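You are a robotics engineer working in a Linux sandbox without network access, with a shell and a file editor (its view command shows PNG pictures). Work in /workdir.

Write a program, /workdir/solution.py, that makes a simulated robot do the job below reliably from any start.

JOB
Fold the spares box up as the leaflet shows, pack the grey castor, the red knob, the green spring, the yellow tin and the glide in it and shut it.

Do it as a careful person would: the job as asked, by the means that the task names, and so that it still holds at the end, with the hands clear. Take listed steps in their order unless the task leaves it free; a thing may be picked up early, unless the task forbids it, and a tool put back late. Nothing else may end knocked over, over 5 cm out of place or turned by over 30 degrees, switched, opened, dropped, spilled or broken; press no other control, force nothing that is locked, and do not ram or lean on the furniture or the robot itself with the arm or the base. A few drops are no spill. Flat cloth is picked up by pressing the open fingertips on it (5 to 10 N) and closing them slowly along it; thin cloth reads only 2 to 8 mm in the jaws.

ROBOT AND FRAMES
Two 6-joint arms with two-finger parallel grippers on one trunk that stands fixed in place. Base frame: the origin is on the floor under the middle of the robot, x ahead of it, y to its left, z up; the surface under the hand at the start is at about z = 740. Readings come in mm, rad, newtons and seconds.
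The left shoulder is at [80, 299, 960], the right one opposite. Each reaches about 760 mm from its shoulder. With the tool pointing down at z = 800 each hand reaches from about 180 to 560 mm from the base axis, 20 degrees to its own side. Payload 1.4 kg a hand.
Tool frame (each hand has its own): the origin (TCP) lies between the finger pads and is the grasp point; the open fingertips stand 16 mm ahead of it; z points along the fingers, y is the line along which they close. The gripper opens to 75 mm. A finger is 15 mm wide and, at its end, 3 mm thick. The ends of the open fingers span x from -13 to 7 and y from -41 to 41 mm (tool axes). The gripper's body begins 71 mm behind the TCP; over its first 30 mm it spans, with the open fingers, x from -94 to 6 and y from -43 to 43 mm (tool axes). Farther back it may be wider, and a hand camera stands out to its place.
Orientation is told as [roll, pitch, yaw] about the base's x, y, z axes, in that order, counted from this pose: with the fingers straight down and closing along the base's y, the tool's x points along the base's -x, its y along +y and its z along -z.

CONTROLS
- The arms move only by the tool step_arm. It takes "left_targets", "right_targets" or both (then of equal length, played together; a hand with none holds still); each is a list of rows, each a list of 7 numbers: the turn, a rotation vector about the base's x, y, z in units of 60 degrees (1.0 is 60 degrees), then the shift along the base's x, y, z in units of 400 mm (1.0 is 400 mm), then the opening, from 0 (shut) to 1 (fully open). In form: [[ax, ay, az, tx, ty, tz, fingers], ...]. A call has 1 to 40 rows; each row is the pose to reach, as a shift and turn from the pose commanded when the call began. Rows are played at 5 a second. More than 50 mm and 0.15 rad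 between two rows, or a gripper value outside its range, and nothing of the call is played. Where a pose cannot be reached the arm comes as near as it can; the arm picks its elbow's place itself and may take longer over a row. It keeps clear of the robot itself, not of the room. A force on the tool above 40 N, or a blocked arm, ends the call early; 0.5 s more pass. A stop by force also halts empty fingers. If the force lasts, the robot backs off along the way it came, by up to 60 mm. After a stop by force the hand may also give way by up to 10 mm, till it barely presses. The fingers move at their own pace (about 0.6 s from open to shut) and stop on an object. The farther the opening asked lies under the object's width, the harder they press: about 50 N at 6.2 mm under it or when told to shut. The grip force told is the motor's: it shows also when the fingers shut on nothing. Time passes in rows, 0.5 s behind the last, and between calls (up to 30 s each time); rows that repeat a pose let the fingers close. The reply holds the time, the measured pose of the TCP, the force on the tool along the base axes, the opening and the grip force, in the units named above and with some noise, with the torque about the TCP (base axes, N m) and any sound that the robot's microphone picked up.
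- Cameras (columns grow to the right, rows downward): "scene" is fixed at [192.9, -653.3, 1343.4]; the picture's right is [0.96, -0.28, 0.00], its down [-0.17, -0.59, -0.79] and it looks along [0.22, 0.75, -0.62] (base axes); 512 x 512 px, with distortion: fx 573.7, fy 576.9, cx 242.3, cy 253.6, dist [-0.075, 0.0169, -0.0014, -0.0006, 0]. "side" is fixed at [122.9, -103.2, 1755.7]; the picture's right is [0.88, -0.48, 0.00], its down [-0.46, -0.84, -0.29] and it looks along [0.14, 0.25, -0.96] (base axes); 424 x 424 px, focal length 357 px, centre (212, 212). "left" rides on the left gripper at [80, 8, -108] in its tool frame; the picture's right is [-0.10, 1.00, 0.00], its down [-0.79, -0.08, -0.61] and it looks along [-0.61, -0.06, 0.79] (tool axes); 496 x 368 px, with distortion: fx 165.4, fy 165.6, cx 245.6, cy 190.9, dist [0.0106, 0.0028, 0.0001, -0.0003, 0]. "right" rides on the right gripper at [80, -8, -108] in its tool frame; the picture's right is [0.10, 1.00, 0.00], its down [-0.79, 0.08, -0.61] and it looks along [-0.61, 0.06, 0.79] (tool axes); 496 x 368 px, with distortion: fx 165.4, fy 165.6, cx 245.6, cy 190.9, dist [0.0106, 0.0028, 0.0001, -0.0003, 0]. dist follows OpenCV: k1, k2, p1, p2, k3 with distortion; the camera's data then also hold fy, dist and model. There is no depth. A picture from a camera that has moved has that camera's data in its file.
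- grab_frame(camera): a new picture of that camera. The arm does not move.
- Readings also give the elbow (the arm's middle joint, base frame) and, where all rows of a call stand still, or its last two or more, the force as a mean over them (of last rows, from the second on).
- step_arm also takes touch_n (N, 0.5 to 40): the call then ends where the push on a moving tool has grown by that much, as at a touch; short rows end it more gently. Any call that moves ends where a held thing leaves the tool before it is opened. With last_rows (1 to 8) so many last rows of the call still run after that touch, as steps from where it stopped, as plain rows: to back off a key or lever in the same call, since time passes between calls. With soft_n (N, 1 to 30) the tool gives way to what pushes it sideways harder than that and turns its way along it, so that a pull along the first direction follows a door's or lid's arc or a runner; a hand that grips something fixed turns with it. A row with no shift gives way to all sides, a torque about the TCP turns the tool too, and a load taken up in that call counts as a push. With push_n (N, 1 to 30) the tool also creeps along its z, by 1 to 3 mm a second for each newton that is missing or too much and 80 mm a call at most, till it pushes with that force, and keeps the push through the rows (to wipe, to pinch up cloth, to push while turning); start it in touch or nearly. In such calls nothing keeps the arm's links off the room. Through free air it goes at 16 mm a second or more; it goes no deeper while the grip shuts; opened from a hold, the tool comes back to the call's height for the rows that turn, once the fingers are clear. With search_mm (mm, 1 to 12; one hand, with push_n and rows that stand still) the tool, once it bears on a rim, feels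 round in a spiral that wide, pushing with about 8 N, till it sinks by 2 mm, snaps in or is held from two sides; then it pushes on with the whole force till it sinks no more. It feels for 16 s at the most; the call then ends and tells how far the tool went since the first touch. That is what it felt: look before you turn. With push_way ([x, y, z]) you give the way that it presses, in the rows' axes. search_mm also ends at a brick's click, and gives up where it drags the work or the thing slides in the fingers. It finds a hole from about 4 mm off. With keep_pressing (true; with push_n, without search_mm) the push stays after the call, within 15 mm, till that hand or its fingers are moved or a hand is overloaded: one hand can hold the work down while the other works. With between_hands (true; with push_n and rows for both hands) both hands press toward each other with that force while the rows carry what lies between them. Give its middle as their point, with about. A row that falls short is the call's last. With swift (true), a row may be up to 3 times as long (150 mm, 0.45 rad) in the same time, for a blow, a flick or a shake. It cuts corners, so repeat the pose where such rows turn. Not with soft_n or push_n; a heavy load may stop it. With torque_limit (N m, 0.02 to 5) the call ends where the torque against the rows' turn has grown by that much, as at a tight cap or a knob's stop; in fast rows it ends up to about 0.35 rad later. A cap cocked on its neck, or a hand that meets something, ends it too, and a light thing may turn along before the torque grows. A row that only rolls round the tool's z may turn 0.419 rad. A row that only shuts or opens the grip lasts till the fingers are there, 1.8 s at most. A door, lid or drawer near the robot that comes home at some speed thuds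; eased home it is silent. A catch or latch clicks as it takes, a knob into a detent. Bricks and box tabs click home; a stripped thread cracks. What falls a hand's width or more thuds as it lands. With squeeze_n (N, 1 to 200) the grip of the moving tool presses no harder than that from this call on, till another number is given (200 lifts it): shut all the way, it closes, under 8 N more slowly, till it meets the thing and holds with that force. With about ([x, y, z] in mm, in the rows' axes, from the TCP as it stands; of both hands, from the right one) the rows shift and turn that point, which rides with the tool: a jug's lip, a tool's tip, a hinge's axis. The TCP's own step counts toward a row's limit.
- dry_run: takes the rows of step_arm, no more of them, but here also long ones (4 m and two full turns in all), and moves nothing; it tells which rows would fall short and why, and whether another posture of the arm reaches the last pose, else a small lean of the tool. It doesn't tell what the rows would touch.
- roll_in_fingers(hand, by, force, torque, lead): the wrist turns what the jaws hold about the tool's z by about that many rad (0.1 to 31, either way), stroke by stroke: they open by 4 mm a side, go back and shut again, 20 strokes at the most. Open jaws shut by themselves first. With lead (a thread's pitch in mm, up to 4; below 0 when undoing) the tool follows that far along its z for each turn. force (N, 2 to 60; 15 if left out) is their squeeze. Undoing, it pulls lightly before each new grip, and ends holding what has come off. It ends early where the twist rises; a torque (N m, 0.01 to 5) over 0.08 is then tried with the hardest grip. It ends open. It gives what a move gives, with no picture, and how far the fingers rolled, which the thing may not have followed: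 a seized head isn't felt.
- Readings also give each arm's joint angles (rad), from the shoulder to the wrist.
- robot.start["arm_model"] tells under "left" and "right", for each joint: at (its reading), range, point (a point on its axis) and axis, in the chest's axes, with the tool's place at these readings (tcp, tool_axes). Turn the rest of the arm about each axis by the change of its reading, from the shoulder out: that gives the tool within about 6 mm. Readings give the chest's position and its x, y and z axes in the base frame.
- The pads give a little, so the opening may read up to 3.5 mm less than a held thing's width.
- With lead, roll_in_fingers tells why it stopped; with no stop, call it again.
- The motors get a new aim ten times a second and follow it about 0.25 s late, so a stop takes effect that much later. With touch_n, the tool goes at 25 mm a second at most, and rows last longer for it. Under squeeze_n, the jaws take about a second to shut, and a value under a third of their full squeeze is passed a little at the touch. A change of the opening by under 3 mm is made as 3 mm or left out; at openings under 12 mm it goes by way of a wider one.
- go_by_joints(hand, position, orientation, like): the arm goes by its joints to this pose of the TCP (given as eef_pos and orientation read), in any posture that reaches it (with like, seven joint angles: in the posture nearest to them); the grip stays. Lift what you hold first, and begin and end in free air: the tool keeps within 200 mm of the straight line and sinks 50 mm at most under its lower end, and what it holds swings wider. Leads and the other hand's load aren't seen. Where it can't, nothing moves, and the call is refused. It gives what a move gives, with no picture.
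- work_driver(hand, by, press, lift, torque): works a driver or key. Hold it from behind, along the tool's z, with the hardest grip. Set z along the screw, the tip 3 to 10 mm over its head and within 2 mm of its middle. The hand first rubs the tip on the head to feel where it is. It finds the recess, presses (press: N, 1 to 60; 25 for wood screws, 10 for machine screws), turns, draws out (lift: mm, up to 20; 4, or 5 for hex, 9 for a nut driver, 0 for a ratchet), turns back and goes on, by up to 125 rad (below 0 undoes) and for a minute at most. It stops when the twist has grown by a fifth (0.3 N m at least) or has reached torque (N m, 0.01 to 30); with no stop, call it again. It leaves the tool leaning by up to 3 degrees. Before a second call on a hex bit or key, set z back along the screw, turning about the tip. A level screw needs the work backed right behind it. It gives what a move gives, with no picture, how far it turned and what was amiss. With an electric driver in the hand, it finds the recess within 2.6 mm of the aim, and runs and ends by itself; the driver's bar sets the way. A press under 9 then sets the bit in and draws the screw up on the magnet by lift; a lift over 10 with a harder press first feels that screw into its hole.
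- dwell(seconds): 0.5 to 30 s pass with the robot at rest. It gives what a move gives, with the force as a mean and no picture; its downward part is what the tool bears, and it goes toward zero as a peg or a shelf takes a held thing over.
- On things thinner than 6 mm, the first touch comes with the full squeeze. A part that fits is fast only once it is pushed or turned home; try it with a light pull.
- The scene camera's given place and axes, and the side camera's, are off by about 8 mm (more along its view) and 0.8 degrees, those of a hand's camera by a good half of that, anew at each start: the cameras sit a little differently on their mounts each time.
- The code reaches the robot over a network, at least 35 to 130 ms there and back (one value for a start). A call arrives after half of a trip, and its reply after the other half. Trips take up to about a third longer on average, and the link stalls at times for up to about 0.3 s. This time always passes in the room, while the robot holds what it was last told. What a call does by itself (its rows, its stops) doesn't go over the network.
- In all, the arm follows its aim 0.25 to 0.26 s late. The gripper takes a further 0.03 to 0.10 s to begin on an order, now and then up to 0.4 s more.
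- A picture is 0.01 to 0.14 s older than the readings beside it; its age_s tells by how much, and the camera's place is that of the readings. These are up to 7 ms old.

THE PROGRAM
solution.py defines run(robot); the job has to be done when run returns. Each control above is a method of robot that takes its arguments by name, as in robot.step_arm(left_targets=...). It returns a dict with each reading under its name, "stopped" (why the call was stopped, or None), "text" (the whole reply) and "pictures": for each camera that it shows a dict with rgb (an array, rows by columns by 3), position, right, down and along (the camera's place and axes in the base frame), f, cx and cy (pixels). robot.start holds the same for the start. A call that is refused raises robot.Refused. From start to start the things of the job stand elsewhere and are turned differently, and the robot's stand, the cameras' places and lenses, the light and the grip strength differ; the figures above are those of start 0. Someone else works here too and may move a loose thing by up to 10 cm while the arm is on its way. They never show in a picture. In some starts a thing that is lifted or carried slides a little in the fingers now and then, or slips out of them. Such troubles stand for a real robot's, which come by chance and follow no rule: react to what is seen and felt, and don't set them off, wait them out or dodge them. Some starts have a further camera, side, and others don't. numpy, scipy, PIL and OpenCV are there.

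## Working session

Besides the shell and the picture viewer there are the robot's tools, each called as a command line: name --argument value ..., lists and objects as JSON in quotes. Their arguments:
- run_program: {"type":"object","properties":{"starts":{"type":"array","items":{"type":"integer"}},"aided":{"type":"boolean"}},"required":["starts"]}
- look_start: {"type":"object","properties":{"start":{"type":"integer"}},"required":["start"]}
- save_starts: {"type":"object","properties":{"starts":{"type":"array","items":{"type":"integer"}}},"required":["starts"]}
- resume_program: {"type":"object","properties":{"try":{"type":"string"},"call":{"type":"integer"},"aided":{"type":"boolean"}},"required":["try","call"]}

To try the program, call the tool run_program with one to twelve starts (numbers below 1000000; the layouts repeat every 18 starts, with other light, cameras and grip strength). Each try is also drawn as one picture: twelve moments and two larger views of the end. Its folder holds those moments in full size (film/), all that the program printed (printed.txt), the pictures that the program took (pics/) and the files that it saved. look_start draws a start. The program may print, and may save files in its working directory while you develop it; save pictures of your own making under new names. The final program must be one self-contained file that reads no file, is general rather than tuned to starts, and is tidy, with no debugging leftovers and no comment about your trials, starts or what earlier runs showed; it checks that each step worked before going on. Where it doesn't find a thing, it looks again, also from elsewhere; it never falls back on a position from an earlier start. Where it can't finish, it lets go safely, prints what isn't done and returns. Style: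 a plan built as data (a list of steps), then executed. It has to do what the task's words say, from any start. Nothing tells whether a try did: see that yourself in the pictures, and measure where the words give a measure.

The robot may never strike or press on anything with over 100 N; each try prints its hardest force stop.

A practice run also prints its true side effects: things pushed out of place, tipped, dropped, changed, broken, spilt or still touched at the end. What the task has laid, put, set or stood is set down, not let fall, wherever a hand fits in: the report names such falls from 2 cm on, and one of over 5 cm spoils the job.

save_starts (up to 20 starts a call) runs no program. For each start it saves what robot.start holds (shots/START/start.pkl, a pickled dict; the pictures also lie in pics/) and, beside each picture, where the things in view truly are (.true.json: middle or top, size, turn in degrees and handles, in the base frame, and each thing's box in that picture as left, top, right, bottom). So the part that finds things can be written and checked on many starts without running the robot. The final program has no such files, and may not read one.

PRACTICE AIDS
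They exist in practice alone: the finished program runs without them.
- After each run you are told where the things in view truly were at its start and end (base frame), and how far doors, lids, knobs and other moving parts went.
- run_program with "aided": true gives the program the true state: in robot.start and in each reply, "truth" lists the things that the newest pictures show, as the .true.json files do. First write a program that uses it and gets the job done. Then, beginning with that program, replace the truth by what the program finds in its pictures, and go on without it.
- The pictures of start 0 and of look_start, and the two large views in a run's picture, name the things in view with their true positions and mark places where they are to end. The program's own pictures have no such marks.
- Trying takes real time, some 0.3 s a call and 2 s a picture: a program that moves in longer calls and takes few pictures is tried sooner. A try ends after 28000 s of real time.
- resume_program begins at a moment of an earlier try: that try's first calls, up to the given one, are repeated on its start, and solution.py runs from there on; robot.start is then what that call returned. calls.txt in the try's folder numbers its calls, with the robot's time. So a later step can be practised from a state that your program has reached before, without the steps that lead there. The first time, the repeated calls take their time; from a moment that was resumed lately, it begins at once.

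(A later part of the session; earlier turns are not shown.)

View /workdir/tmp/m0.png

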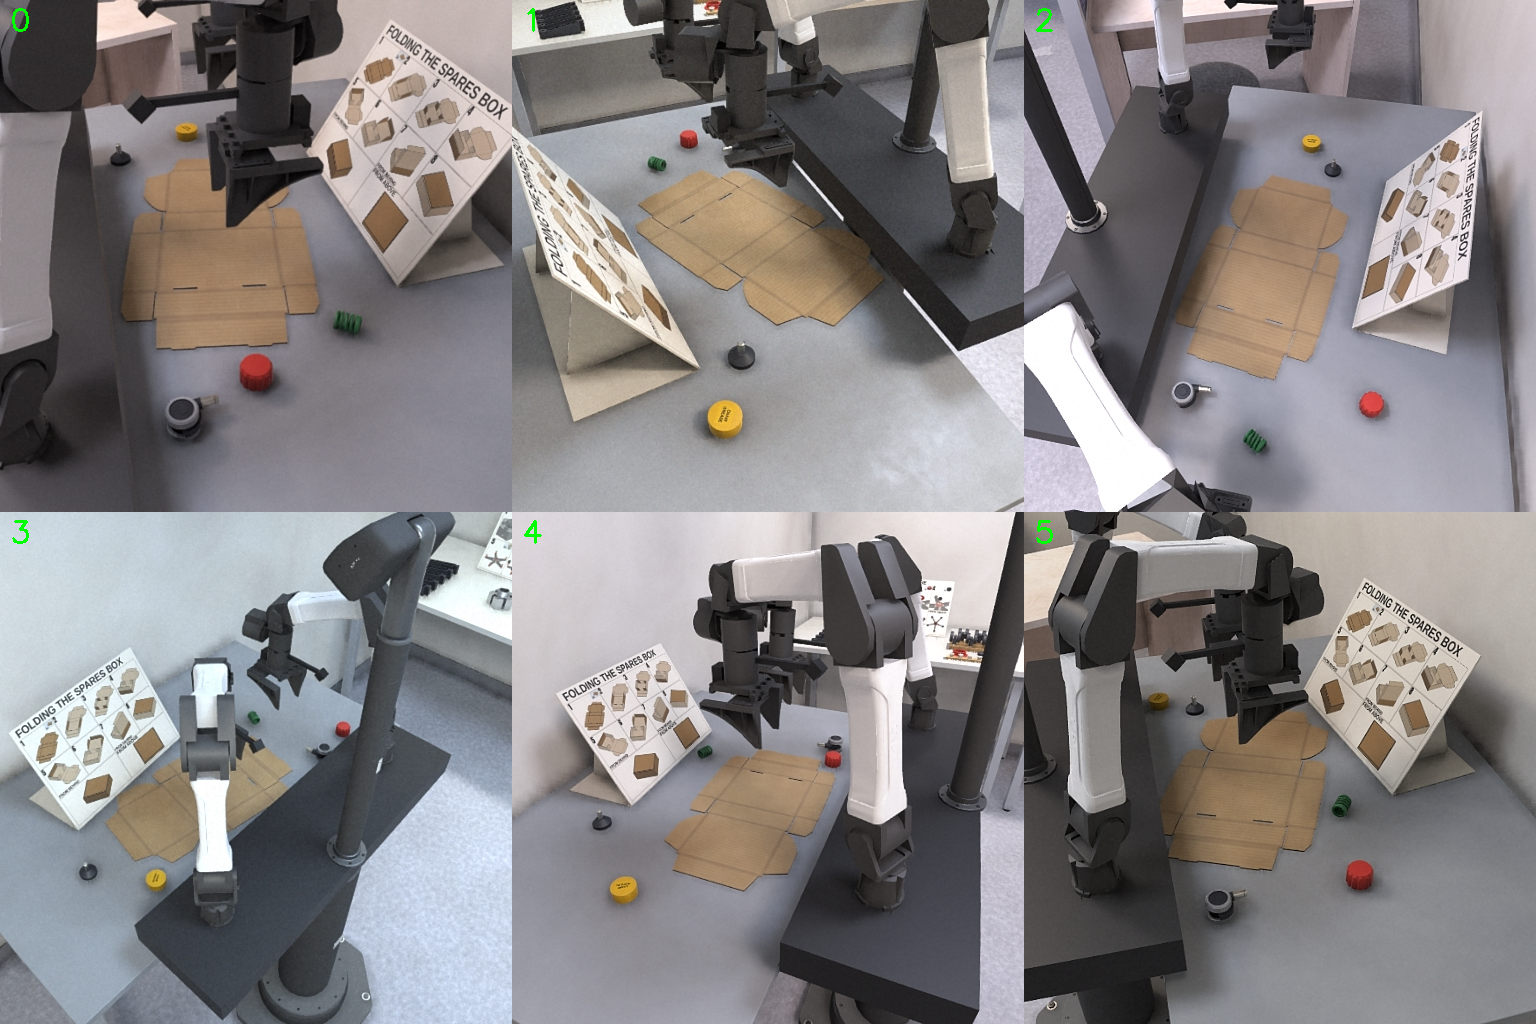

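View /workdir/tmp/leaf.png

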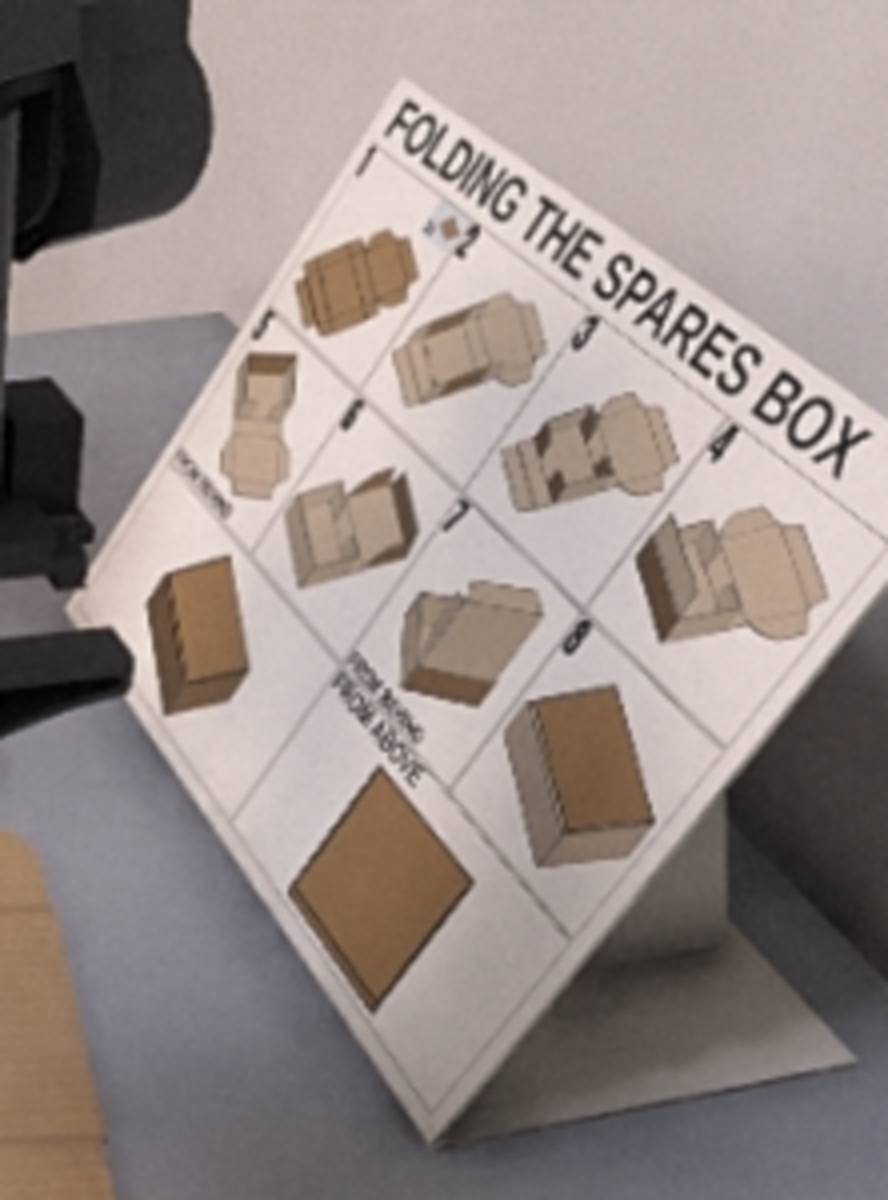

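View /workdir/tmp/m1.png

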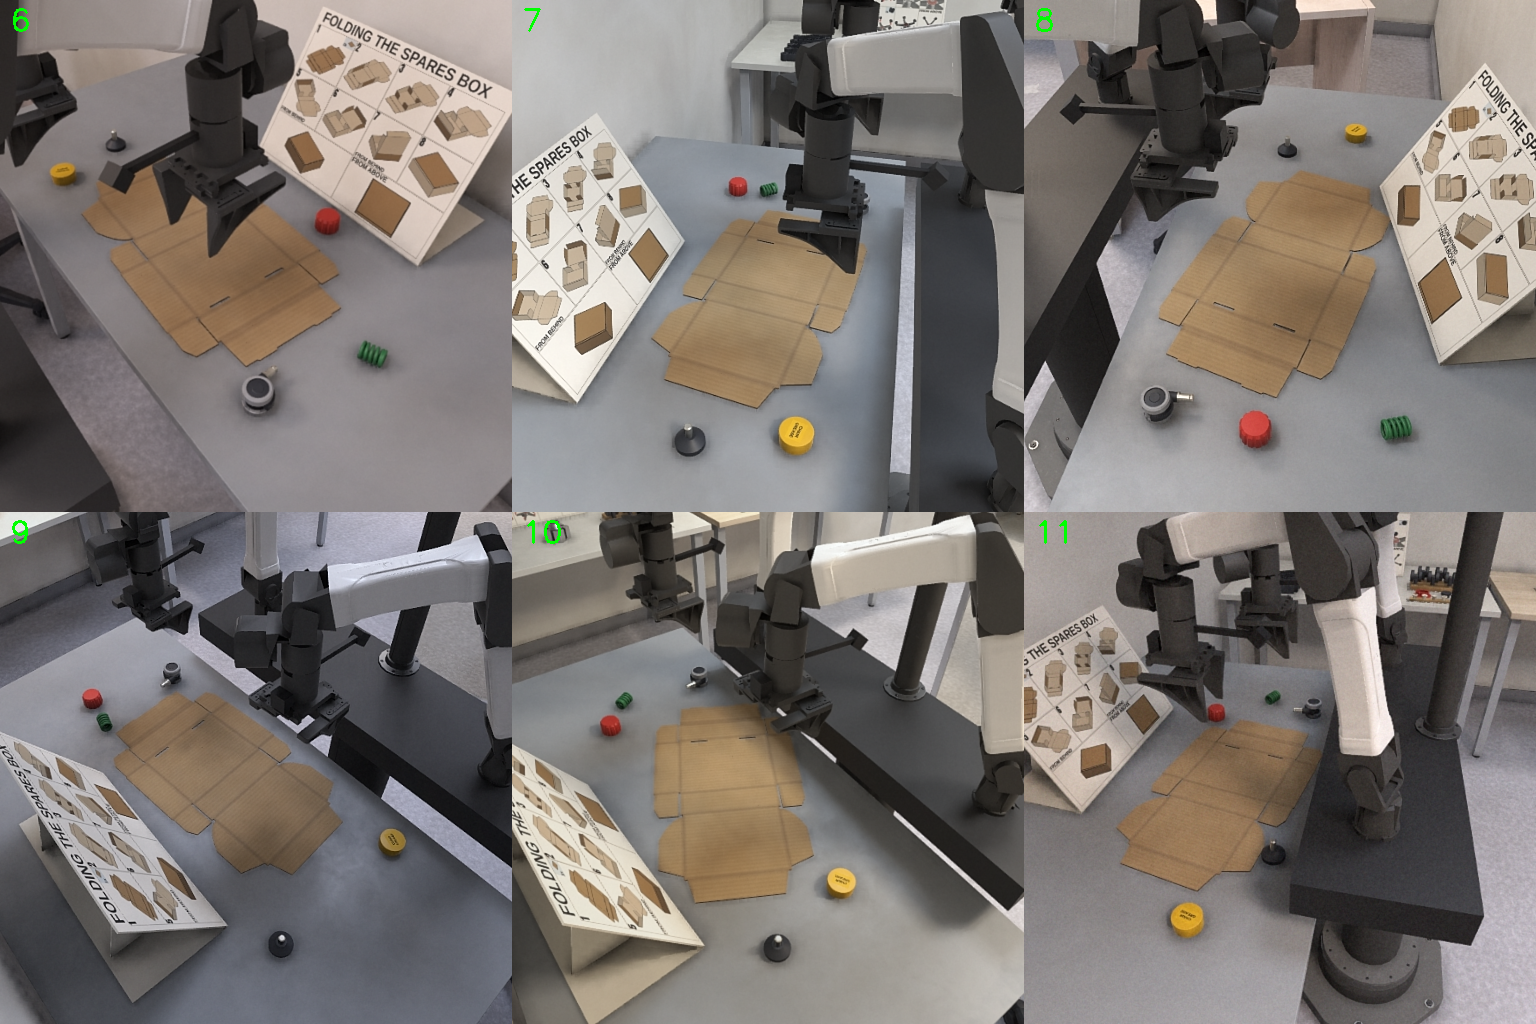

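View /workdir/tmp/m2.png

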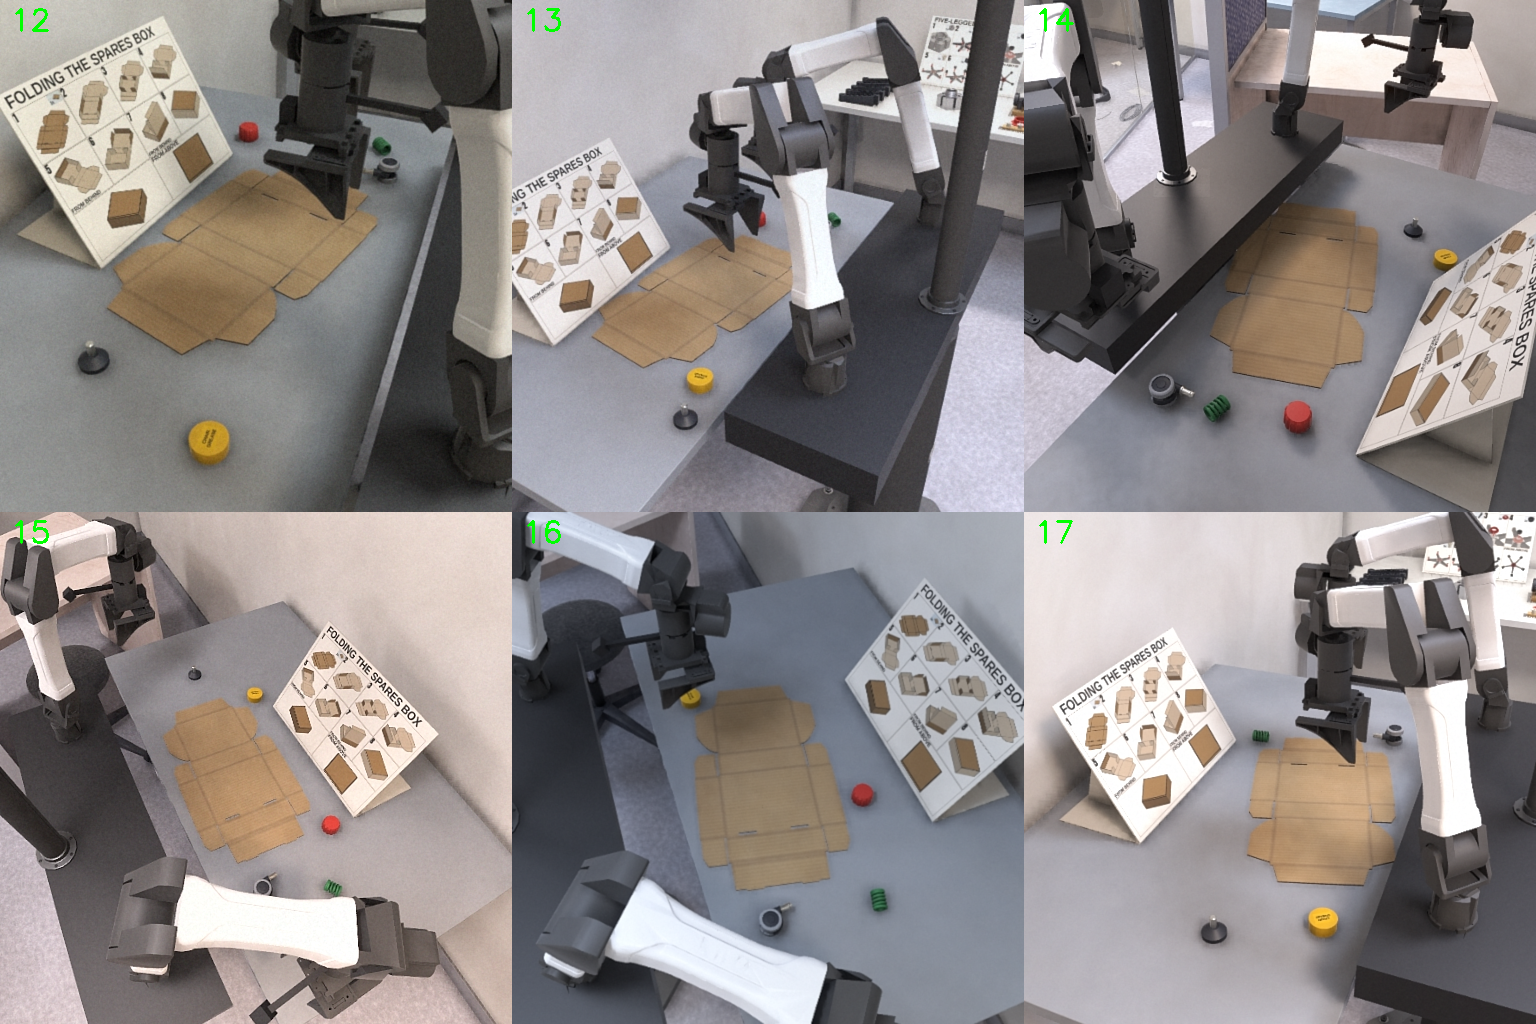

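```bash
cd /workdir; cat > tmp/truth.py <<'E'
import json,glob
def truth(i):
    T={}
    for f in glob.glob(f'/workdir/shots/{i}/pics/*.true.json'):
        for t in json.load(open(f))['things']:
            T[t['name']]=t
    return T
E
python3 -c "
import sys; sys.path.insert(0,'tmp')
from truth import *
import numpy as np
names=set()
for i in range(18):
    T=truth(i); names|=set(T)
    b=T['spares box']
    print(i,b['centre'],b['size'],b['yaw'],T['spares box inside']['size'],'|',*[(n.split()[-1],[int(x) for x in T[n]['centre'][:2]],int(T[n]['yaw'])) for n in ['grey castor','red knob','green spring','yellow tin','glide'] if n in T])
print(names)
for i in range(18):
    T=truth(i)
    print(i,*[(n.split()[-1],[int(x) for x in T[n]['size']],T[n]['tilt']) for n in ['grey castor','red knob','green spring','yellow tin','glide'] if n in T])
T=truth(0);b=T['spares box']
a=np.radians(b['yaw']);R=np.array([[np.cos(a),np.sin(a),0],[-np.sin(a),np.cos(a),0],[0,0,1]])
for n,t in T.items():
    if 'pivot' in t or 'leaf' in n:
        print(n,{k:np.round(R@(np.array(t[k]).reshape(-1)-b['centre']),1) for k in ['centre','pivot','handles'] if k in t},np.round(R@t['axis'],2) if 'axis' in t else t,t.get('shut_open'))
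"
```

```text
0 [341.0, 47.0, 741.0] [193.0, 153.0, 3.0] -12.0 [166.0, 116.0] | ('castor', [250, -250], -85) ('knob', [332, -204], -166) ('spring', [482, -152], -127) ('tin', [367, 466], -59) ('glide', [216, 402], -35)
1 [343.0, -37.0, 741.0] [193.0, 153.0, 3.0] 25.0 [166.0, 116.0] | ('castor', [250, -300], -85) ('knob', [333, -369], -13) ('spring', [431, -293], -141) ('tin', [501, 383], 53) ('glide', [441, 288], -144)
2 [325.0, -40.0, 741.0] [193.0, 153.0, 3.0] -9.0 [166.0, 116.0] | ('castor', [250, -300], -85) ('knob', [572, -263], 151) ('spring', [371, -361], -121) ('tin', [385, 403], -176) ('glide', [449, 325], -148)
3 [379.0, -30.0, 741.0] [193.0, 153.0, 3.0] -9.0 [166.0, 116.0] | ('castor', [250, -300], -85) ('knob', [244, -422], 60) ('spring', [480, -285], -114) ('tin', [268, 298], 123) ('glide', [410, 393], 107)
4 [380.0, -38.0, 741.0] [193.0, 153.0, 3.0] 2.0 [166.0, 116.0] | ('castor', [300, -300], -85) ('knob', [263, -222], -17) ('spring', [606, -134], 162) ('tin', [490, 369], 37) ('glide', [667, 225], 63)
5 [323.0, -19.0, 741.0] [193.0, 153.0, 3.0] -24.0 [166.0, 116.0] | ('castor', [250, -300], -85) ('knob', [461, -288], 29) ('spring', [491, -110], 142) ('tin', [203, 360], -122) ('glide', [280, 314], 41)
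6 [499.0, -163.0, 741.0] [193.0, 153.0, 3.0] -2.0 [166.0, 116.0] | ('castor', [400, -400], -85) ('knob', [696, -206], 164) ('spring', [550, -446], -159) ('tin', [391, 208], -20) ('glide', [525, 245], -133)
7 [409.0, -158.0, 741.0] [193.0, 153.0, 3.0] -7.0 [166.0, 116.0] | ('castor', [300, -400], -85) ('knob', [562, -416], -128) ('spring', [490, -424], 130) ('tin', [308, 204], 78) ('glide', [447, 243], 64)
8 [444.0, -48.0, 741.0] [193.0, 153.0, 3.0] -14.0 [166.0, 116.0] | ('castor', [350, -300], -85) ('knob', [467, -312], 97) ('spring', [652, -277], 110) ('tin', [555, 421], -125) ('glide', [413, 340], 15)
9 [378.0, -168.0, 741.0] [193.0, 153.0, 3.0] 4.0 [166.0, 116.0] | ('castor', [300, -400], -85) ('knob', [467, -464], 51) ('spring', [485, -385], 165) ('tin', [252, 238], -111) ('glide', [535, 230], 148)
10 [323.0, -126.0, 741.0] [193.0, 153.0, 3.0] -28.0 [166.0, 116.0] | ('castor', [250, -400], -85) ('knob', [483, -357], 10) ('spring', [420, -428], -57) ('tin', [321, 231], -59) ('glide', [473, 258], -170)
11 [344.0, 61.0, 741.0] [193.0, 153.0, 3.0] -9.0 [166.0, 116.0] | ('castor', [250, -200], -85) ('knob', [464, -136], 41) ('spring', [344, -249], 155) ('tin', [313, 448], -13) ('glide', [220, 286], 9)
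12 [434.0, -121.0, 741.0] [193.0, 153.0, 3.0] -15.0 [166.0, 116.0] | ('castor', [300, -350], -85) ('knob', [593, -403], 113) ('spring', [312, -456], -137) ('tin', [345, 323], -83) ('glide', [546, 264], -96)
13 [447.0, -7.0, 741.0] [193.0, 153.0, 3.0] -8.0 [166.0, 116.0] | ('castor', [350, -300], -85) ('knob', [505, -276], -177) ('spring', [330, -375], -130) ('tin', [299, 302], 9) ('glide', [272, 389], 79)
14 [268.0, 21.0, 741.0] [193.0, 153.0, 3.0] -162.0 [166.0, 116.0] | ('castor', [250, -400], -85) ('knob', [434, -331], -102) ('spring', [317, -380], -16) ('tin', [531, 150], -129) ('glide', [439, 222], -160)
15 [410.0, 18.0, 741.0] [193.0, 153.0, 3.0] -3.0 [166.0, 116.0] | ('castor', [350, -250], -85) ('knob', [559, -187], -100) ('spring', [476, -321], 34) ('tin', [597, 285], 161) ('glide', [469, 457], -27)
16 [466.0, -51.0, 741.0] [193.0, 153.0, 3.0] -11.0 [166.0, 116.0] | ('castor', [400, -300], -85) ('knob', [651, -110], -63) ('spring', [583, -326], -16) ('tin', [384, 265], -85) ('glide', [417, 354], 125)
17 [384.0, -124.0, 741.0] [193.0, 153.0, 3.0] 17.0 [166.0, 116.0] | ('castor', [300, -350], -85) ('knob', [384, -390], 180) ('spring', [577, -247], -83) ('tin', [255, 276], 34) ('glide', [413, 353], -17)
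{'red knob', 'spares box back wall', 'spares box inner wall', 'spares box front wall', 'spares box', 'glide', 'spares box lid flap', 'spares box right lid wing', 'spares box left front ear', 'spares box left back ear', 'yellow tin', 'spares box left side', 'spares box left lid wing', 'spares box right back ear', 'grey castor wheels', 'grey castor', 'spares box wall top', 'spares box inside', 'spares box lid', 'green spring', 'spares box right front ear'}
0 ('castor', [46, 16, 53], 90) ('knob', [43, 43, 32], 0) ('spring', [28, 27, 36], 90) ('tin', [47, 47, 22], 0) ('glide', [42, 42, 40], 0)
1 ('castor', [46, 16, 53], 90) ('knob', [43, 43, 32], 0) ('spring', [28, 27, 36], 90) ('tin', [47, 47, 22], 0) ('glide', [42, 42, 40], 0)
2 ('castor', [46, 16, 53], 90) ('knob', [43, 43, 32], 0) ('spring', [28, 27, 36], 90) ('tin', [47, 47, 22], 0) ('glide', [42, 42, 40], 0)
3 ('castor', [46, 16, 53], 90) ('knob', [43, 43, 32], 0) ('spring', [28, 27, 36], 90) ('tin', [47, 47, 22], 0) ('glide', [42, 42, 40], 0)
4 ('castor', [46, 16, 53], 90) ('knob', [43, 43, 32], 0) ('spring', [28, 27, 36], 90) ('tin', [47, 47, 22], 0) ('glide', [42, 42, 40], 0)
5 ('castor', [46, 16, 53], 90) ('knob', [43, 43, 32], 0) ('spring', [28, 27, 36], 90) ('tin', [47, 47, 22], 0) ('glide', [42, 42, 40], 0)
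6 ('castor', [46, 16, 53], 90) ('knob', [43, 43, 32], 0) ('spring', [28, 27, 36], 90) ('tin', [47, 47, 22], 0) ('glide', [42, 42, 40], 0)
7 ('castor', [46, 16, 53], 90) ('knob', [43, 43, 32], 0) ('spring', [28, 27, 36], 90) ('tin', [47, 47, 22], 0) ('glide', [42, 42, 40], 0)
8 ('castor', [46, 16, 53], 90) ('knob', [43, 43, 32], 0) ('spring', [28, 27, 36], 90) ('tin', [47, 47, 22], 0) ('glide', [42, 42, 40], 0)
9 ('castor', [46, 16, 53], 90) ('knob', [43, 43, 32], 0) ('spring', [28, 27, 36], 90) ('tin', [47, 47, 22], 0) ('glide', [42, 42, 40], 0)
10 ('castor', [46, 16, 53], 90) ('knob', [43, 43, 32], 0) ('spring', [28, 27, 36], 90) ('tin', [47, 47, 22], 0) ('glide', [42, 42, 40], 0)
11 ('castor', [46, 16, 53], 90) ('knob', [43, 43, 32], 0) ('spring', [28, 27, 36], 90) ('tin', [47, 47, 22], 0) ('glide', [42, 42, 40], 0)
12 ('castor', [46, 16, 53], 90) ('knob', [43, 43, 32], 0) ('spring', [28, 27, 36], 90) ('tin', [47, 47, 22], 0) ('glide', [42, 42, 40], 0)
13 ('castor', [46, 16, 53], 90) ('knob', [43, 43, 32], 0) ('spring', [28, 27, 36], 90) ('tin', [47, 47, 22], 0) ('glide', [42, 42, 40], 0)
14 ('castor', [46, 16, 53], 90) ('knob', [43, 43, 32], 0) ('spring', [28, 27, 36], 90) ('tin', [47, 47, 22], 0) ('glide', [42, 42, 40], 0)
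15 ('castor', [46, 16, 53], 90) ('knob', [43, 43, 32], 0) ('spring', [28, 27, 36], 90) ('tin', [47, 47, 22], 0) ('glide', [42, 42, 40], 0)
16 ('castor', [46, 16, 53], 90) ('knob', [43, 43, 32], 0) ('spring', [28, 27, 36], 90) ('tin', [47, 47, 22], 0) ('glide', [42, 42, 40], 0)
17 ('castor', [46, 16, 53], 90) ('knob', [43, 43, 32], 0) ('spring', [28, 27, 36], 90) ('tin', [47, 47, 22], 0) ('glide', [42, 42, 40], 0)
spares box lid {'centre': array([ -0.9, 201.2,   0. ]), 'pivot': array([  0.2, 128.9,   0. ])} [ 1. -0.  0.] [90.0, 0.0]
spares box lid flap {'centre': array([-2.000e-01,  2.944e+02,  0.000e+00]), 'pivot': array([ -0.5, 271.8,   0. ]), 'handles': array([ -0.4, 309.7,   0. ])} [ 1. -0.  0.] [90.0, 0.0]
spares box inner wall {'centre': array([   1. , -163.4,    0. ]), 'pivot': array([   0.5, -136.9,    0. ]), 'handles': array([   0.6, -180.8,    0. ])} [-1.  0.  0.] [90.0, 0.0]
spares box left lid wing {'centre': array([-112.9,  204. ,    0. ]), 'pivot': array([-92.6, 200.1,   0. ]), 'handles': array([-129.7,  215.8,    0. ])} [0. 1. 0.] [90.0, 0.0]
spares box wall top {'centre': array([   0.8, -133.8,    0. ]), 'pivot': array([  -0. , -129.8,    0. ])} [-1.  0.  0.] [90.0, 0.0]
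spares box front wall {'centre': array([   0.7, -104.1,    0. ]), 'pivot': array([ -0.1, -76.7,   0. ])} [-1.  0.  0.] [90.0, 0.0]
spares box right lid wing {'centre': array([111.9, 204.7,   0. ]), 'pivot': array([ 91.1, 201.3,   0. ]), 'handles': array([128.6, 217.5,   0. ])} [-0. -1.  0.] [90.0, 0.0]
spares box back wall {'centre': array([ -0.5, 103.2,   0. ]), 'pivot': array([ 0.3, 75.7,  0. ])} [ 1. -0.  0.] [90.0, 0.0]
grey castor wheels {'centre': array([ -49.3, -316.2,   19. ]), 'pivot': array([ -49.3, -316.2,   19. ])} [0. 0. 1.] [0.0, 360.0]
```

```bash
cd /workdir; cat > solution.py <<'E'
import numpy as np, os, time, pickle, sys
from scipy.spatial.transform import Rotation as Rot
R0=np.diag([-1.,1,-1])
def ori(r,h): return Rot.from_euler('xyz',r[h+'_orientation']).as_matrix()@R0
def run(robot):
    print(os.getcwd(), os.listdir('.'), os.path.exists('/workdir/tmp'), sys.version)
    print([a for a in dir(robot) if not a.startswith('_')])
    r=robot.start
    print(r.keys())
    print(r.get('truth'))
    cmd={h:(np.array(r[h+'_eef_pos'],float),ori(r,h)) for h in ('left','right')}
    def go(h,p,rpy,g=1):
        R=Rot.from_euler('xyz',np.radians(rpy)).as_matrix()@R0
        p0,Ra=cmd[h]; rv=Rot.from_matrix(R@Ra.T).as_rotvec(); d=np.array(p)-p0
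        n=int(max(np.linalg.norm(d)/30,np.linalg.norm(rv)/.12))+1
        rows=[[*(rv*k/n/(np.pi/3)),*(d*k/n/400),g] for k in range(1,n+1)]
        rows+= [rows[-1]]*2
        t=time.time()
        r=robot.step_arm(**{h+'_targets':rows}); cmd[h]=(np.array(p,float),R)
        print('---',h,p,rpy,time.time()-t); print(r['text']); print(list(r['pictures']))
        return r
    def pic(c):
        t=time.time();r=robot.grab_frame(camera=c);print('pic',c,time.time()-t,r['text'][:300],list(r.keys()))
    go('right',[330,-330,960],[0,0,0])
    go('left',[520,110,900],[0,-20,-10]); pic('left')
    go('left',[560,110,880],[0,-10,-10]); pic('left')
    go('left',[400,120,900],[0,20,-10]); pic('left')
    go('left',[330,330,960],[0,0,0]); pic('side'); pic('scene')
    print(robot.dry_run(left_targets=[[0,0,0,0,-1,-.4,1]]))
E
```

```text
(no output)
```

run_program --starts '[0]' --aided true

```text
start 0: the program ran to its end; ended at 11 s after 11 calls; force stops 0; side effects: none; picture: runs/002_start0/film.png
truly, at the start (base frame, mm): spares box middle [341.0, 47.0, 741.0], turned -12.0 degrees; grey castor middle [250.0, -250.0, 760.0], turned -85.0 degrees; spares box inside top [341.0, 48.0, 743.0], turned -12.0 degrees; red knob middle [332.0, -204.0, 756.0], turned -166.0 degrees; green spring middle [482.0, -152.0, 753.0], turned -127.0 degrees; yellow tin middle [367.0, 466.0, 751.0], turned -59.0 degrees; glide middle [216.0, 402.0, 760.0], turned -35.0 degrees; spares box lid middle [382.0, 244.0, 741.0], turned to 0.0 degrees (shut 90.0, open 0.0); spares box lid flap middle [402.0, 335.0, 741.0], turned to 0.0 degrees (shut 90.0, open 0.0); spares box inner wall middle [308.0, -113.0, 741.0], turned to -0.0 degrees (shut 90.0, open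 0.0); spares box left lid wing middle [273.0, 270.0, 741.0], turned to 0.0 degrees (shut 90.0, open 0.0); spares box wall top middle [314.0, -84.0, 741.0], turned to -0.0 degrees (shut 90.0, open 0.0); spares box front wall middle [320.0, -55.0, 741.0], turned to -0.0 degrees (shut 90.0, open 0.0); spares box right lid wing middle [493.0, 224.0, 741.0], turned to 0.0 degrees (shut 90.0, open 0.0); spares box back wall middle [362.0, 148.0, 741.0], turned to -0.0 degrees (shut 90.0, open 0.0); grey castor wheels middle [227.0, -252.0, 760.0], turned to -0.0 degrees (shut 0.0, open 360.0)
truly, at the end (base frame, mm): spares box middle [341.0, 47.0, 741.0], turned -12.0 degrees; grey castor middle [250.0, -250.0, 760.0], turned -85.0 degrees; spares box inside top [341.0, 48.0, 743.0], turned -12.0 degrees; red knob middle [332.0, -204.0, 756.0], turned -166.0 degrees; green spring middle [482.0, -152.0, 753.0], turned -127.0 degrees; yellow tin middle [367.0, 466.0, 751.0], turned -59.0 degrees; glide middle [216.0, 402.0, 760.0], turned -35.0 degrees; spares box lid flap middle [402.0, 335.0, 741.0], turned to 0.0 degrees (shut 90.0, open 0.0); spares box lid middle [382.0, 244.0, 741.0], turned to 0.0 degrees (shut 90.0, open 0.0); grey castor wheels middle [227.0, -252.0, 760.0], turned to -0.0 degrees (shut 0.0, open 360.0); spares box left lid wing middle [273.0, 270.0, 741.0], turned to 0.0 degrees (shut 90.0, open 0.0); spares box right lid wing middle [493.0, 224.0, 741.0], turned to 0.0 degrees (shut 90.0, open 0.0); spares box back wall middle [362.0, 148.0, 741.0], turned to -0.0 degrees (shut 90.0, open 0.0); spares box left back ear middle [242.0, 172.0, 741.0], turned to 0.0 degrees (shut 90.0, open 0.0); spares box inner wall middle [308.0, -113.0, 741.0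], turned to -0.0 degrees (shut 90.0, open 0.0); spares box right back ear middle [483.0, 122.0, 741.0], turned to 0.0 degrees (shut 90.0, open 0.0)
truly, parts that move: spares box lid turns from 90 (shut) to 0 (open) degrees: 0 at the start, 0 to 0 on the way, 0 at the end; spares box lid flap turns from 90 (shut) to 0 (open) degrees: 0 at the start, 0 to 0 on the way, 0 at the end; spares box inner wall turns from 90 (shut) to 0 (open) degrees: -0 at the start, -0 to -0 on the way, -0 at the end; spares box left lid wing turns from 90 (shut) to 0 (open) degrees: 0 at the start, 0 to 0 on the way, 0 at the end; spares box wall top turns from 90 (shut) to 0 (open) degrees: -0 at the start, -0 to -0 on the way, -0 at the end; spares box front wall turns from 90 (shut) to 0 (open) degrees: -0 at the start, -0 to -0 on the way, -0 at the end; spares box right lid wing turns from 90 (shut) to 0 (open) degrees: 0 at the start, 0 to 0 on the way, 0 at the end; spares box back wall turns from 90 (shut) to 0 (open) degrees: -0 at the start, -0 to -0 on the way, -0 at the end
43.0], 'size': [166.0, 116.0], 'yaw': -12.0}, {'name': 'red knob', 'centre': [332.0, -204.0, 756.0], 'size': [43.0, 43.0, 32.0], 'yaw': -166.0, 'tilt': 0, 'foot_top_z': [740.0, 772.0]}, {'name': 'green spring', 'centre': [482.0, -152.0, 753.0], 'size': [28.0, 27.0, 36.0], 'yaw': -127.0, 'tilt': 90, 'foot_top_z': [740.0, 767.0]}, {'name': 'yellow tin', 'centre': [367.0, 466.0, 751.0], 'size': [47.0, 47.0, 22.0], 'yaw': -59.0, 'tilt': 0, 'foot_top_z': [740.0, 762.0]}, {'name': 'glide', 'centre': [216.0, 402.0, 760.0], 'size': [42.0, 42.0, 40.0], 'yaw': -35.0, 'tilt': 0, 'foot_top_z': [740.0, 780.0]}, {'name': 'spares box lid flap', 'centre': [402.0, 335.0, 741.0], 'handles': [[405.0, 350.0, 741.0]], 'moves':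 'turns', 'axis': [0.98, -0.21, 0.0], 'pivot': [397.0, 313.0, 741.0], 'now': 0.0, 'shut_open': [90.0, 0.0]}, {'name': 'spares box lid', 'centre': [382.0, 244.0, 741.0], 'moves': 'turns', 'axis': [0.98, -0.21, 0.0], 'pivot': [368.0, 173.0, 741.0], 'now': 0.0, 'shut_open': [90.0, 0.0]}, {'name': 'grey castor wheels', 'centre': [227.0, -252.0, 760.0], 'moves': 'turns', 'axis': [0.0, 0.0, 1.0], 'pivot': [227.0, -252.0, 760.0], 'now': -0.0, 'shut_open': [0.0, 360.0]}, {'name': 'spares box left lid wing', 'centre': [273.0, 270.0, 741.0], 'handles': [[259.0, 285.0, 741.0]], 'moves': 'turns', 'axis': [0.21, 0.98, 0.0], 'pivot': [292.0, 262.0, 741.0], 'now': 0.0, 'shut_open': [90.0, 0.0]}, {'name': 'spares box right lid wing', 'centre': [493.0, 224.0, 741.0], 'handles': [[512.0, 233.0, 741.0]], 'moves': 'turns', 'axis': [-0.21, -0.98, 0.0], 'pivot': [472.0, 225.0, 741.0], 'now': 0.0, 'shut_open': [90.0, 0.0]}, {'name': 'spares box back wall', 'centre': [362.0, 148.0, 741.0], 'moves': 'turns', 'axis': [0.98, -0.21, 0.0], 'pivot': [357.0, 121.0, 741.0], 'now': -0.0, 'shut_open': [90.0, 0.0]}, {'name': 'spares box left back ear', 'centre': [242.0, 172.0, 741.0], 'handles': [[257.0, 192.0, 741.0]], 'moves': 'turns', 'axis': [0.98, -0.21, 0.0], 'pivot': [235.0, 144.0, 741.0], 'now': 0.0, 'shut_open': [90.0, 0.0]}, {'name': 'spares box inner wall', 'centre': [308.0, -113.0, 741.0], 'handles': [[304.0, -130.0, 741.0]], 'moves': 'turns', 'axis': [-0.98, 0.21, 0.0], 'pivot': [313.0, -87.0, 741.0], 'now': -0.0, 'shut_open': [90.0, 0.0]}, {'name': 'spares box right back ear', 'centre': [483.0, 122.0, 741.0], 'handles': [[483.0, 145.0, 741.0]], 'moves': 'turns', 'axis': [0.98, -0.21, 0.0], 'pivot': [477.0, 93.0, 741.0], 'now': 0.0, 'shut_open': [90.0, 0.0]}], 'pictures': {}}
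```

```bash
cd /workdir; ls -R runs | head -60; cat runs/002_start0/calls.txt; cut -c1-260 runs/002_start0/printed.txt | head -120
```

```text
runs:
002_start0

runs/002_start0:
calls.txt
film
film.png
pics
printed.txt
solution.py

runs/002_start0/film:
00_0s.png
01_0s.png
02_5s.png
03_5s.png
04_5s.png
05_11s.png
06_11s.png
07_11s.png
08_11s.png
09_11s.png
10_11s.png
11_11s.png

runs/002_start0/pics:
000_left.json
000_left.png
000_right.json
000_right.png
000_scene.json
000_scene.png
000_side.json
000_side.png
004_left.json
004_left.png
006_left.json
006_left.png
008_left.json
008_left.png
011_side.json
011_side.png
012_scene.json
012_scene.png
1 2.6 s step_arm
2 5.2 s step_arm
3 5.3 s grab_frame
4 6.3 s step_arm
5 6.4 s grab_frame
6 8.1 s step_arm
7 8.2 s grab_frame
8 10.8 s step_arm
9 10.9 s grab_frame
10 11.0 s grab_frame
11 11.1 s dry_run
/workdir/runs/002_start0 ['.link', 'solution.py', 'printed.txt', 'pics'] True 3.13.15 (main, Aug  5 2026, 12:25:43) [GCC 15.3.0]
['Refused', 'start']
dict_keys(['stopped', 'text', 'time_s', 'left_eef_pos', 'left_orientation', 'left_force', 'left_ft_torque', 'left_width', 'left_grip_force', 'left_joint angles', 'left_elbow', 'right_eef_pos', 'right_orientation', 'right_force', 'right_ft_torque', 'right_width
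[{'name': 'spares box', 'centre': [341.0, 47.0, 741.0], 'size': [193.0, 153.0, 3.0], 'yaw': -12.0, 'tilt': 0, 'foot_top_z': [740.0, 743.0]}, {'name': 'grey castor', 'centre': [250.0, -250.0, 760.0], 'size': [46.0, 16.0, 53.0], 'yaw': -85.0, 'tilt': 90, 'foot_t
--- right [330, -330, 960] [0, 0, 0] 2.4507205486297607
time_s: 2.6
left_eef_pos: [381.0, 287.6, 952.1]
left_orientation: [0.007, -0.002, 0.0]
left_force: [0.4, 0.6, -0.9]
left_mean force: [0.25, -0.1, 0.19]
left_ft_torque: [0.01, 0.02, -0.01]
left_width: 75.0
left_grip_force: 0.1
left_joint angles: [0.037, 0.361, 0.0, 1.508, 1.272, 1.578, 0.037]
left_elbow: [173.1, 296.0, 1207.0]
right_eef_pos: [328.5, -333.2, 962.0]
right_orientation: [-0.008, -0.003, 0.0]
right_force: [-1.5, 0.6, 0.4]
right_mean force: [-2.72, 0.29, -0.45]
right_ft_torque: [-0.08, 0.02, 0.0]
right_width: 75.0
right_grip_force: 0.1
right_joint angles: [-0.101, 0.157, 0.0, 1.724, 1.253, 1.58, -0.101]
right_elbow: [121.0, -306.0, 1221.0]
right joints allow a turn about the tool's z of: [2.269, -1.92]
chest position: [-0.0, 0.0, 960.0]
chest axes: [[1.0, 0.0, 0.0], [0.0, 1.0, 0.0], [0.0, 0.0, 1.0]]
[]
--- left [520, 110, 900] [0, -20, -10] 2.4523274898529053
time_s: 5.2
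left_eef_pos: [518.6, 112.1, 906.9]
left_orientation: [-0.004, -0.351, -0.178]
left_force: [-5.0, 2.2, -1.5]
left_mean force: [-6.97, 3.2, -2.07]
left_ft_torque: [-0.05, 0.05, 0.02]
left_width: 75.0
left_grip_force: 0.2
left_joint angles: [0.394, 0.764, 0.0, 1.058, 0.976, 1.641, 0.204]
left_elbow: [247.0, 221.9, 1151.1]
right_eef_pos: [328.5, -333.3, 961.9]
right_orientation: [-0.008, -0.003, 0.0]
right_force: [-1.5, 0.1, -0.2]
right_mean force: [-1.41, 0.37, -0.32]
right_ft_torque: [-0.06, 0.03, -0.04]
right_width: 75.0
right_grip_force: 0.0
right_joint angles: [-0.101, 0.159, 0.0, 1.724, 1.253, 1.58, -0.101]
right_elbow: [121.0, -306.0, 1221.0]
left joints allow a turn about the tool's z of: [2.269, -1.92]
chest position: [-0.0, 0.0, 960.0]
chest axes: [[1.0, 0.0, 0.0], [0.0, 1.0, 0.0], [0.0, 0.0, 1.0]]
[]
pic left 1.2222704887390137 taken ['stopped', 'text', 'taken', 'truth', 'pictures']
--- left [560, 110, 880] [0, -10, -10] 1.1153695583343506
time_s: 6.3
left_eef_pos: [540.5, 110.1, 882.9]
left_orientation: [0.006, -0.22, -0.178]
left_force: [-1.5, -0.8, -0.4]
left_ft_torque: [0.01, 0.05, 0.06]
left_width: 75.0
left_grip_force: 0.0
left_joint angles: [0.375, 1.185, 0.0, 0.353, 1.388, 1.618, 0.194]
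left_elbow: [306.0, 203.1, 1059.0]
left hand out of reach, approached as far as the arm can: row 2 (row 2: the arm can't take that pose from this posture; short by 17.0 mm and 0.07 rad)
right_eef_pos: [328.5, -333.3, 961.9]
right_orientation: [-0.008, -0.003, 0.0]
right_force: [-2.1, 0.7, -0.4]
right_ft_torque: [-0.05, 0.04, -0.03]
right_width: 75.0
right_grip_force: 0.1
right_joint angles: [-0.101, 0.159, 0.0, 1.724, 1.253, 1.58, -0.101]
right_elbow: [121.0, -306.0, 1221.0]
left joints allow a turn about the tool's z of: [2.269, -1.92]
chest position: [-0.0, 0.0, 960.0]
chest axes: [[1.0, 0.0, 0.0], [0.0, 1.0, 0.0], [0.0, 0.0, 1.0]]
[]
pic left 0.7253108024597168 taken ['stopped', 'text', 'taken', 'truth', 'pictures']
--- left [400, 120, 900] [0, 20, -10] 1.625183343887329
time_s: 8.1
left_eef_pos: [419.9, 118.7, 895.0]
left_orientation: [0.004, 0.171, -0.178]
left_force: [10.1, -3.9, 0.7]
left_ft_torque: [0.02, -0.01, -0.05]
left_width: 75.0
left_grip_force: 0.0
left_joint angles: [0.424, 0.935, 0.0, 0.845, 1.529, 1.532, 0.243]
left_elbow: [272.0, 203.9, 1117.0]
left hand out of reach, approached as far as the arm can: row 5 (row 5: joint 4 at its end (1 is at the shoulder); short by 8.0 mm and 0.035 rad)
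right_eef_pos: [328.6, -333.2, 961.9]
right_orientation: [-0.008, -0.003, 0.0]
right_force: [-1.9, 1.2, 0.9]
right_ft_torque: [-0.02, 0.04, 0.02]
right_width: 75.0
right_grip_force: 0.0
right_joint angles: [-0.101, 0.159, 0.0, 1.724, 1.253, 1.58, -0.101]
right_elbow: [121.0, -306.0, 1221.0]
left joints allow a turn about the tool's z of: [2.269, -1.745]
chest position: [-0.0, 0.0, 960.0]
chest axes: [[1.0, 0.0, 0.0], [0.0, 1.0, 0.0], [0.0, 0.0, 1.0]]
[]
pic left 0.8465797901153564 taken ['stopped', 'text', 'taken', 'truth', 'pictures']
--- left [330, 330, 960] [0, 0, 0] 2.180720567703247
time_s: 10.8
left_eef_pos: [350.7, 330.3, 961.4]
left_orientation: [0.005, -0.18, 0.002]
left_force: [2.8, -0.7, 0.5]
left_mean force: [3.38, -0.06, 1.22]
left_ft_torque: [0.0, 0.0, 0.04]
left_width: 75.0
left_grip_force: 0.0
left_joint angles: [-0.096, 0.079, 0.0, 1.801, 1.082, 1.559, -0.094]
left_elbow: [100.0, 303.9, 1222.8]
right_eef_pos: [328.6, -333.2, 961.9]
right_orientation: [-0.008, -0.003, 0.0]
right_force: [-1.4, -0.9, 0.4]
right_mean force: [-1.43, 0.37, 0.27]
right_ft_torque: [-0.03, 0.05, -0.04]
right_width: 75.0
right_grip_force: 0.1
right_joint angles: [-0.101, 0.159, 0.0, 1.724, 1.253, 1.58, -0.101]
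```

View /workdir/runs/002_start0/film.png

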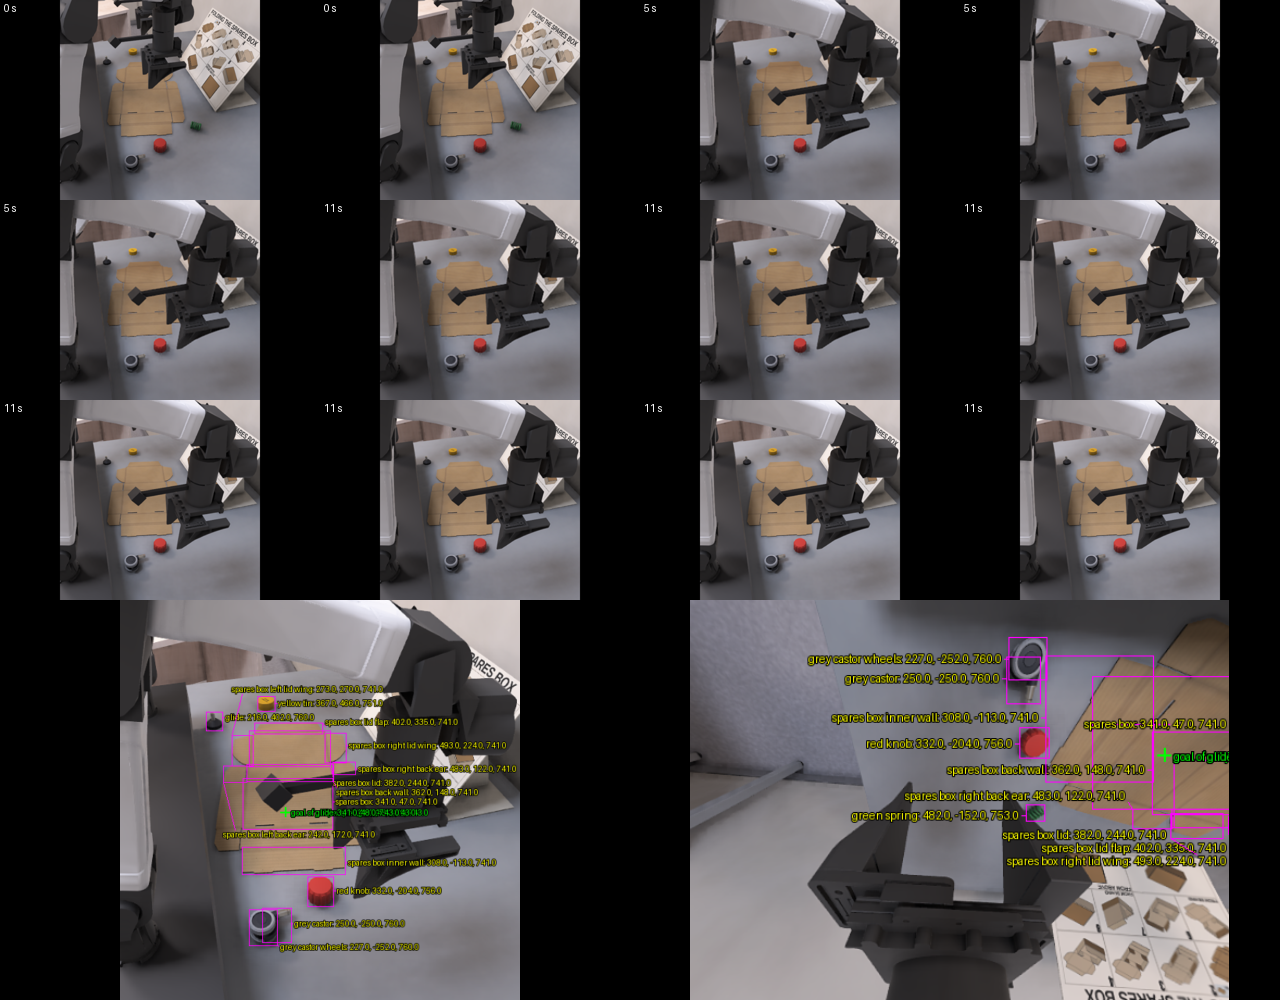

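```bash
cd /workdir; cat > tmp/rect.py <<'E'
import cv2,json,numpy as np,pickle
def proj(c,P):
    P=np.asarray(P,float)-np.asarray(c['position'])
    x=P@np.asarray(c['right']);y=P@np.asarray(c['down']);z=P@np.asarray(c['along'])
    x=x/z;y=y/z
    if 'dist' in c:
        k1,k2,p1,p2,k3=c['dist'];r2=x*x+y*y;f=1+k1*r2+k2*r2*r2+k3*r2**3
        x,y=x*f+2*p1*x*y+p2*(r2+2*x*x),y*f+p1*(r2+2*y*y)+2*p2*x*y
    return np.stack([c['f']*x+c['cx'],c.get('fy',c['f'])*y+c['cy']],-1)
E
python3 -c "
import cv2,numpy as np
a=[cv2.imread(f'runs/002_start0/pics/00{i}_left.png') for i in (4,6,8)]
cv2.imwrite('tmp/a.png',cv2.resize(np.hstack([a[0][::-1,::-1],a[2]]),None,fx=1.8,fy=1.8,interpolation=cv2.INTER_CUBIC))
import pickle
s=pickle.load(open('shots/6/start.pkl','rb'));im=s['pictures']['scene']['rgb'][:,:,::-1]
cv2.imwrite('tmp/leaf.png',cv2.resize(im[0:270,250:512],None,fx=4.5,fy=4.5,interpolation=cv2.INTER_CUBIC))
"
```

```text
(no output)
```

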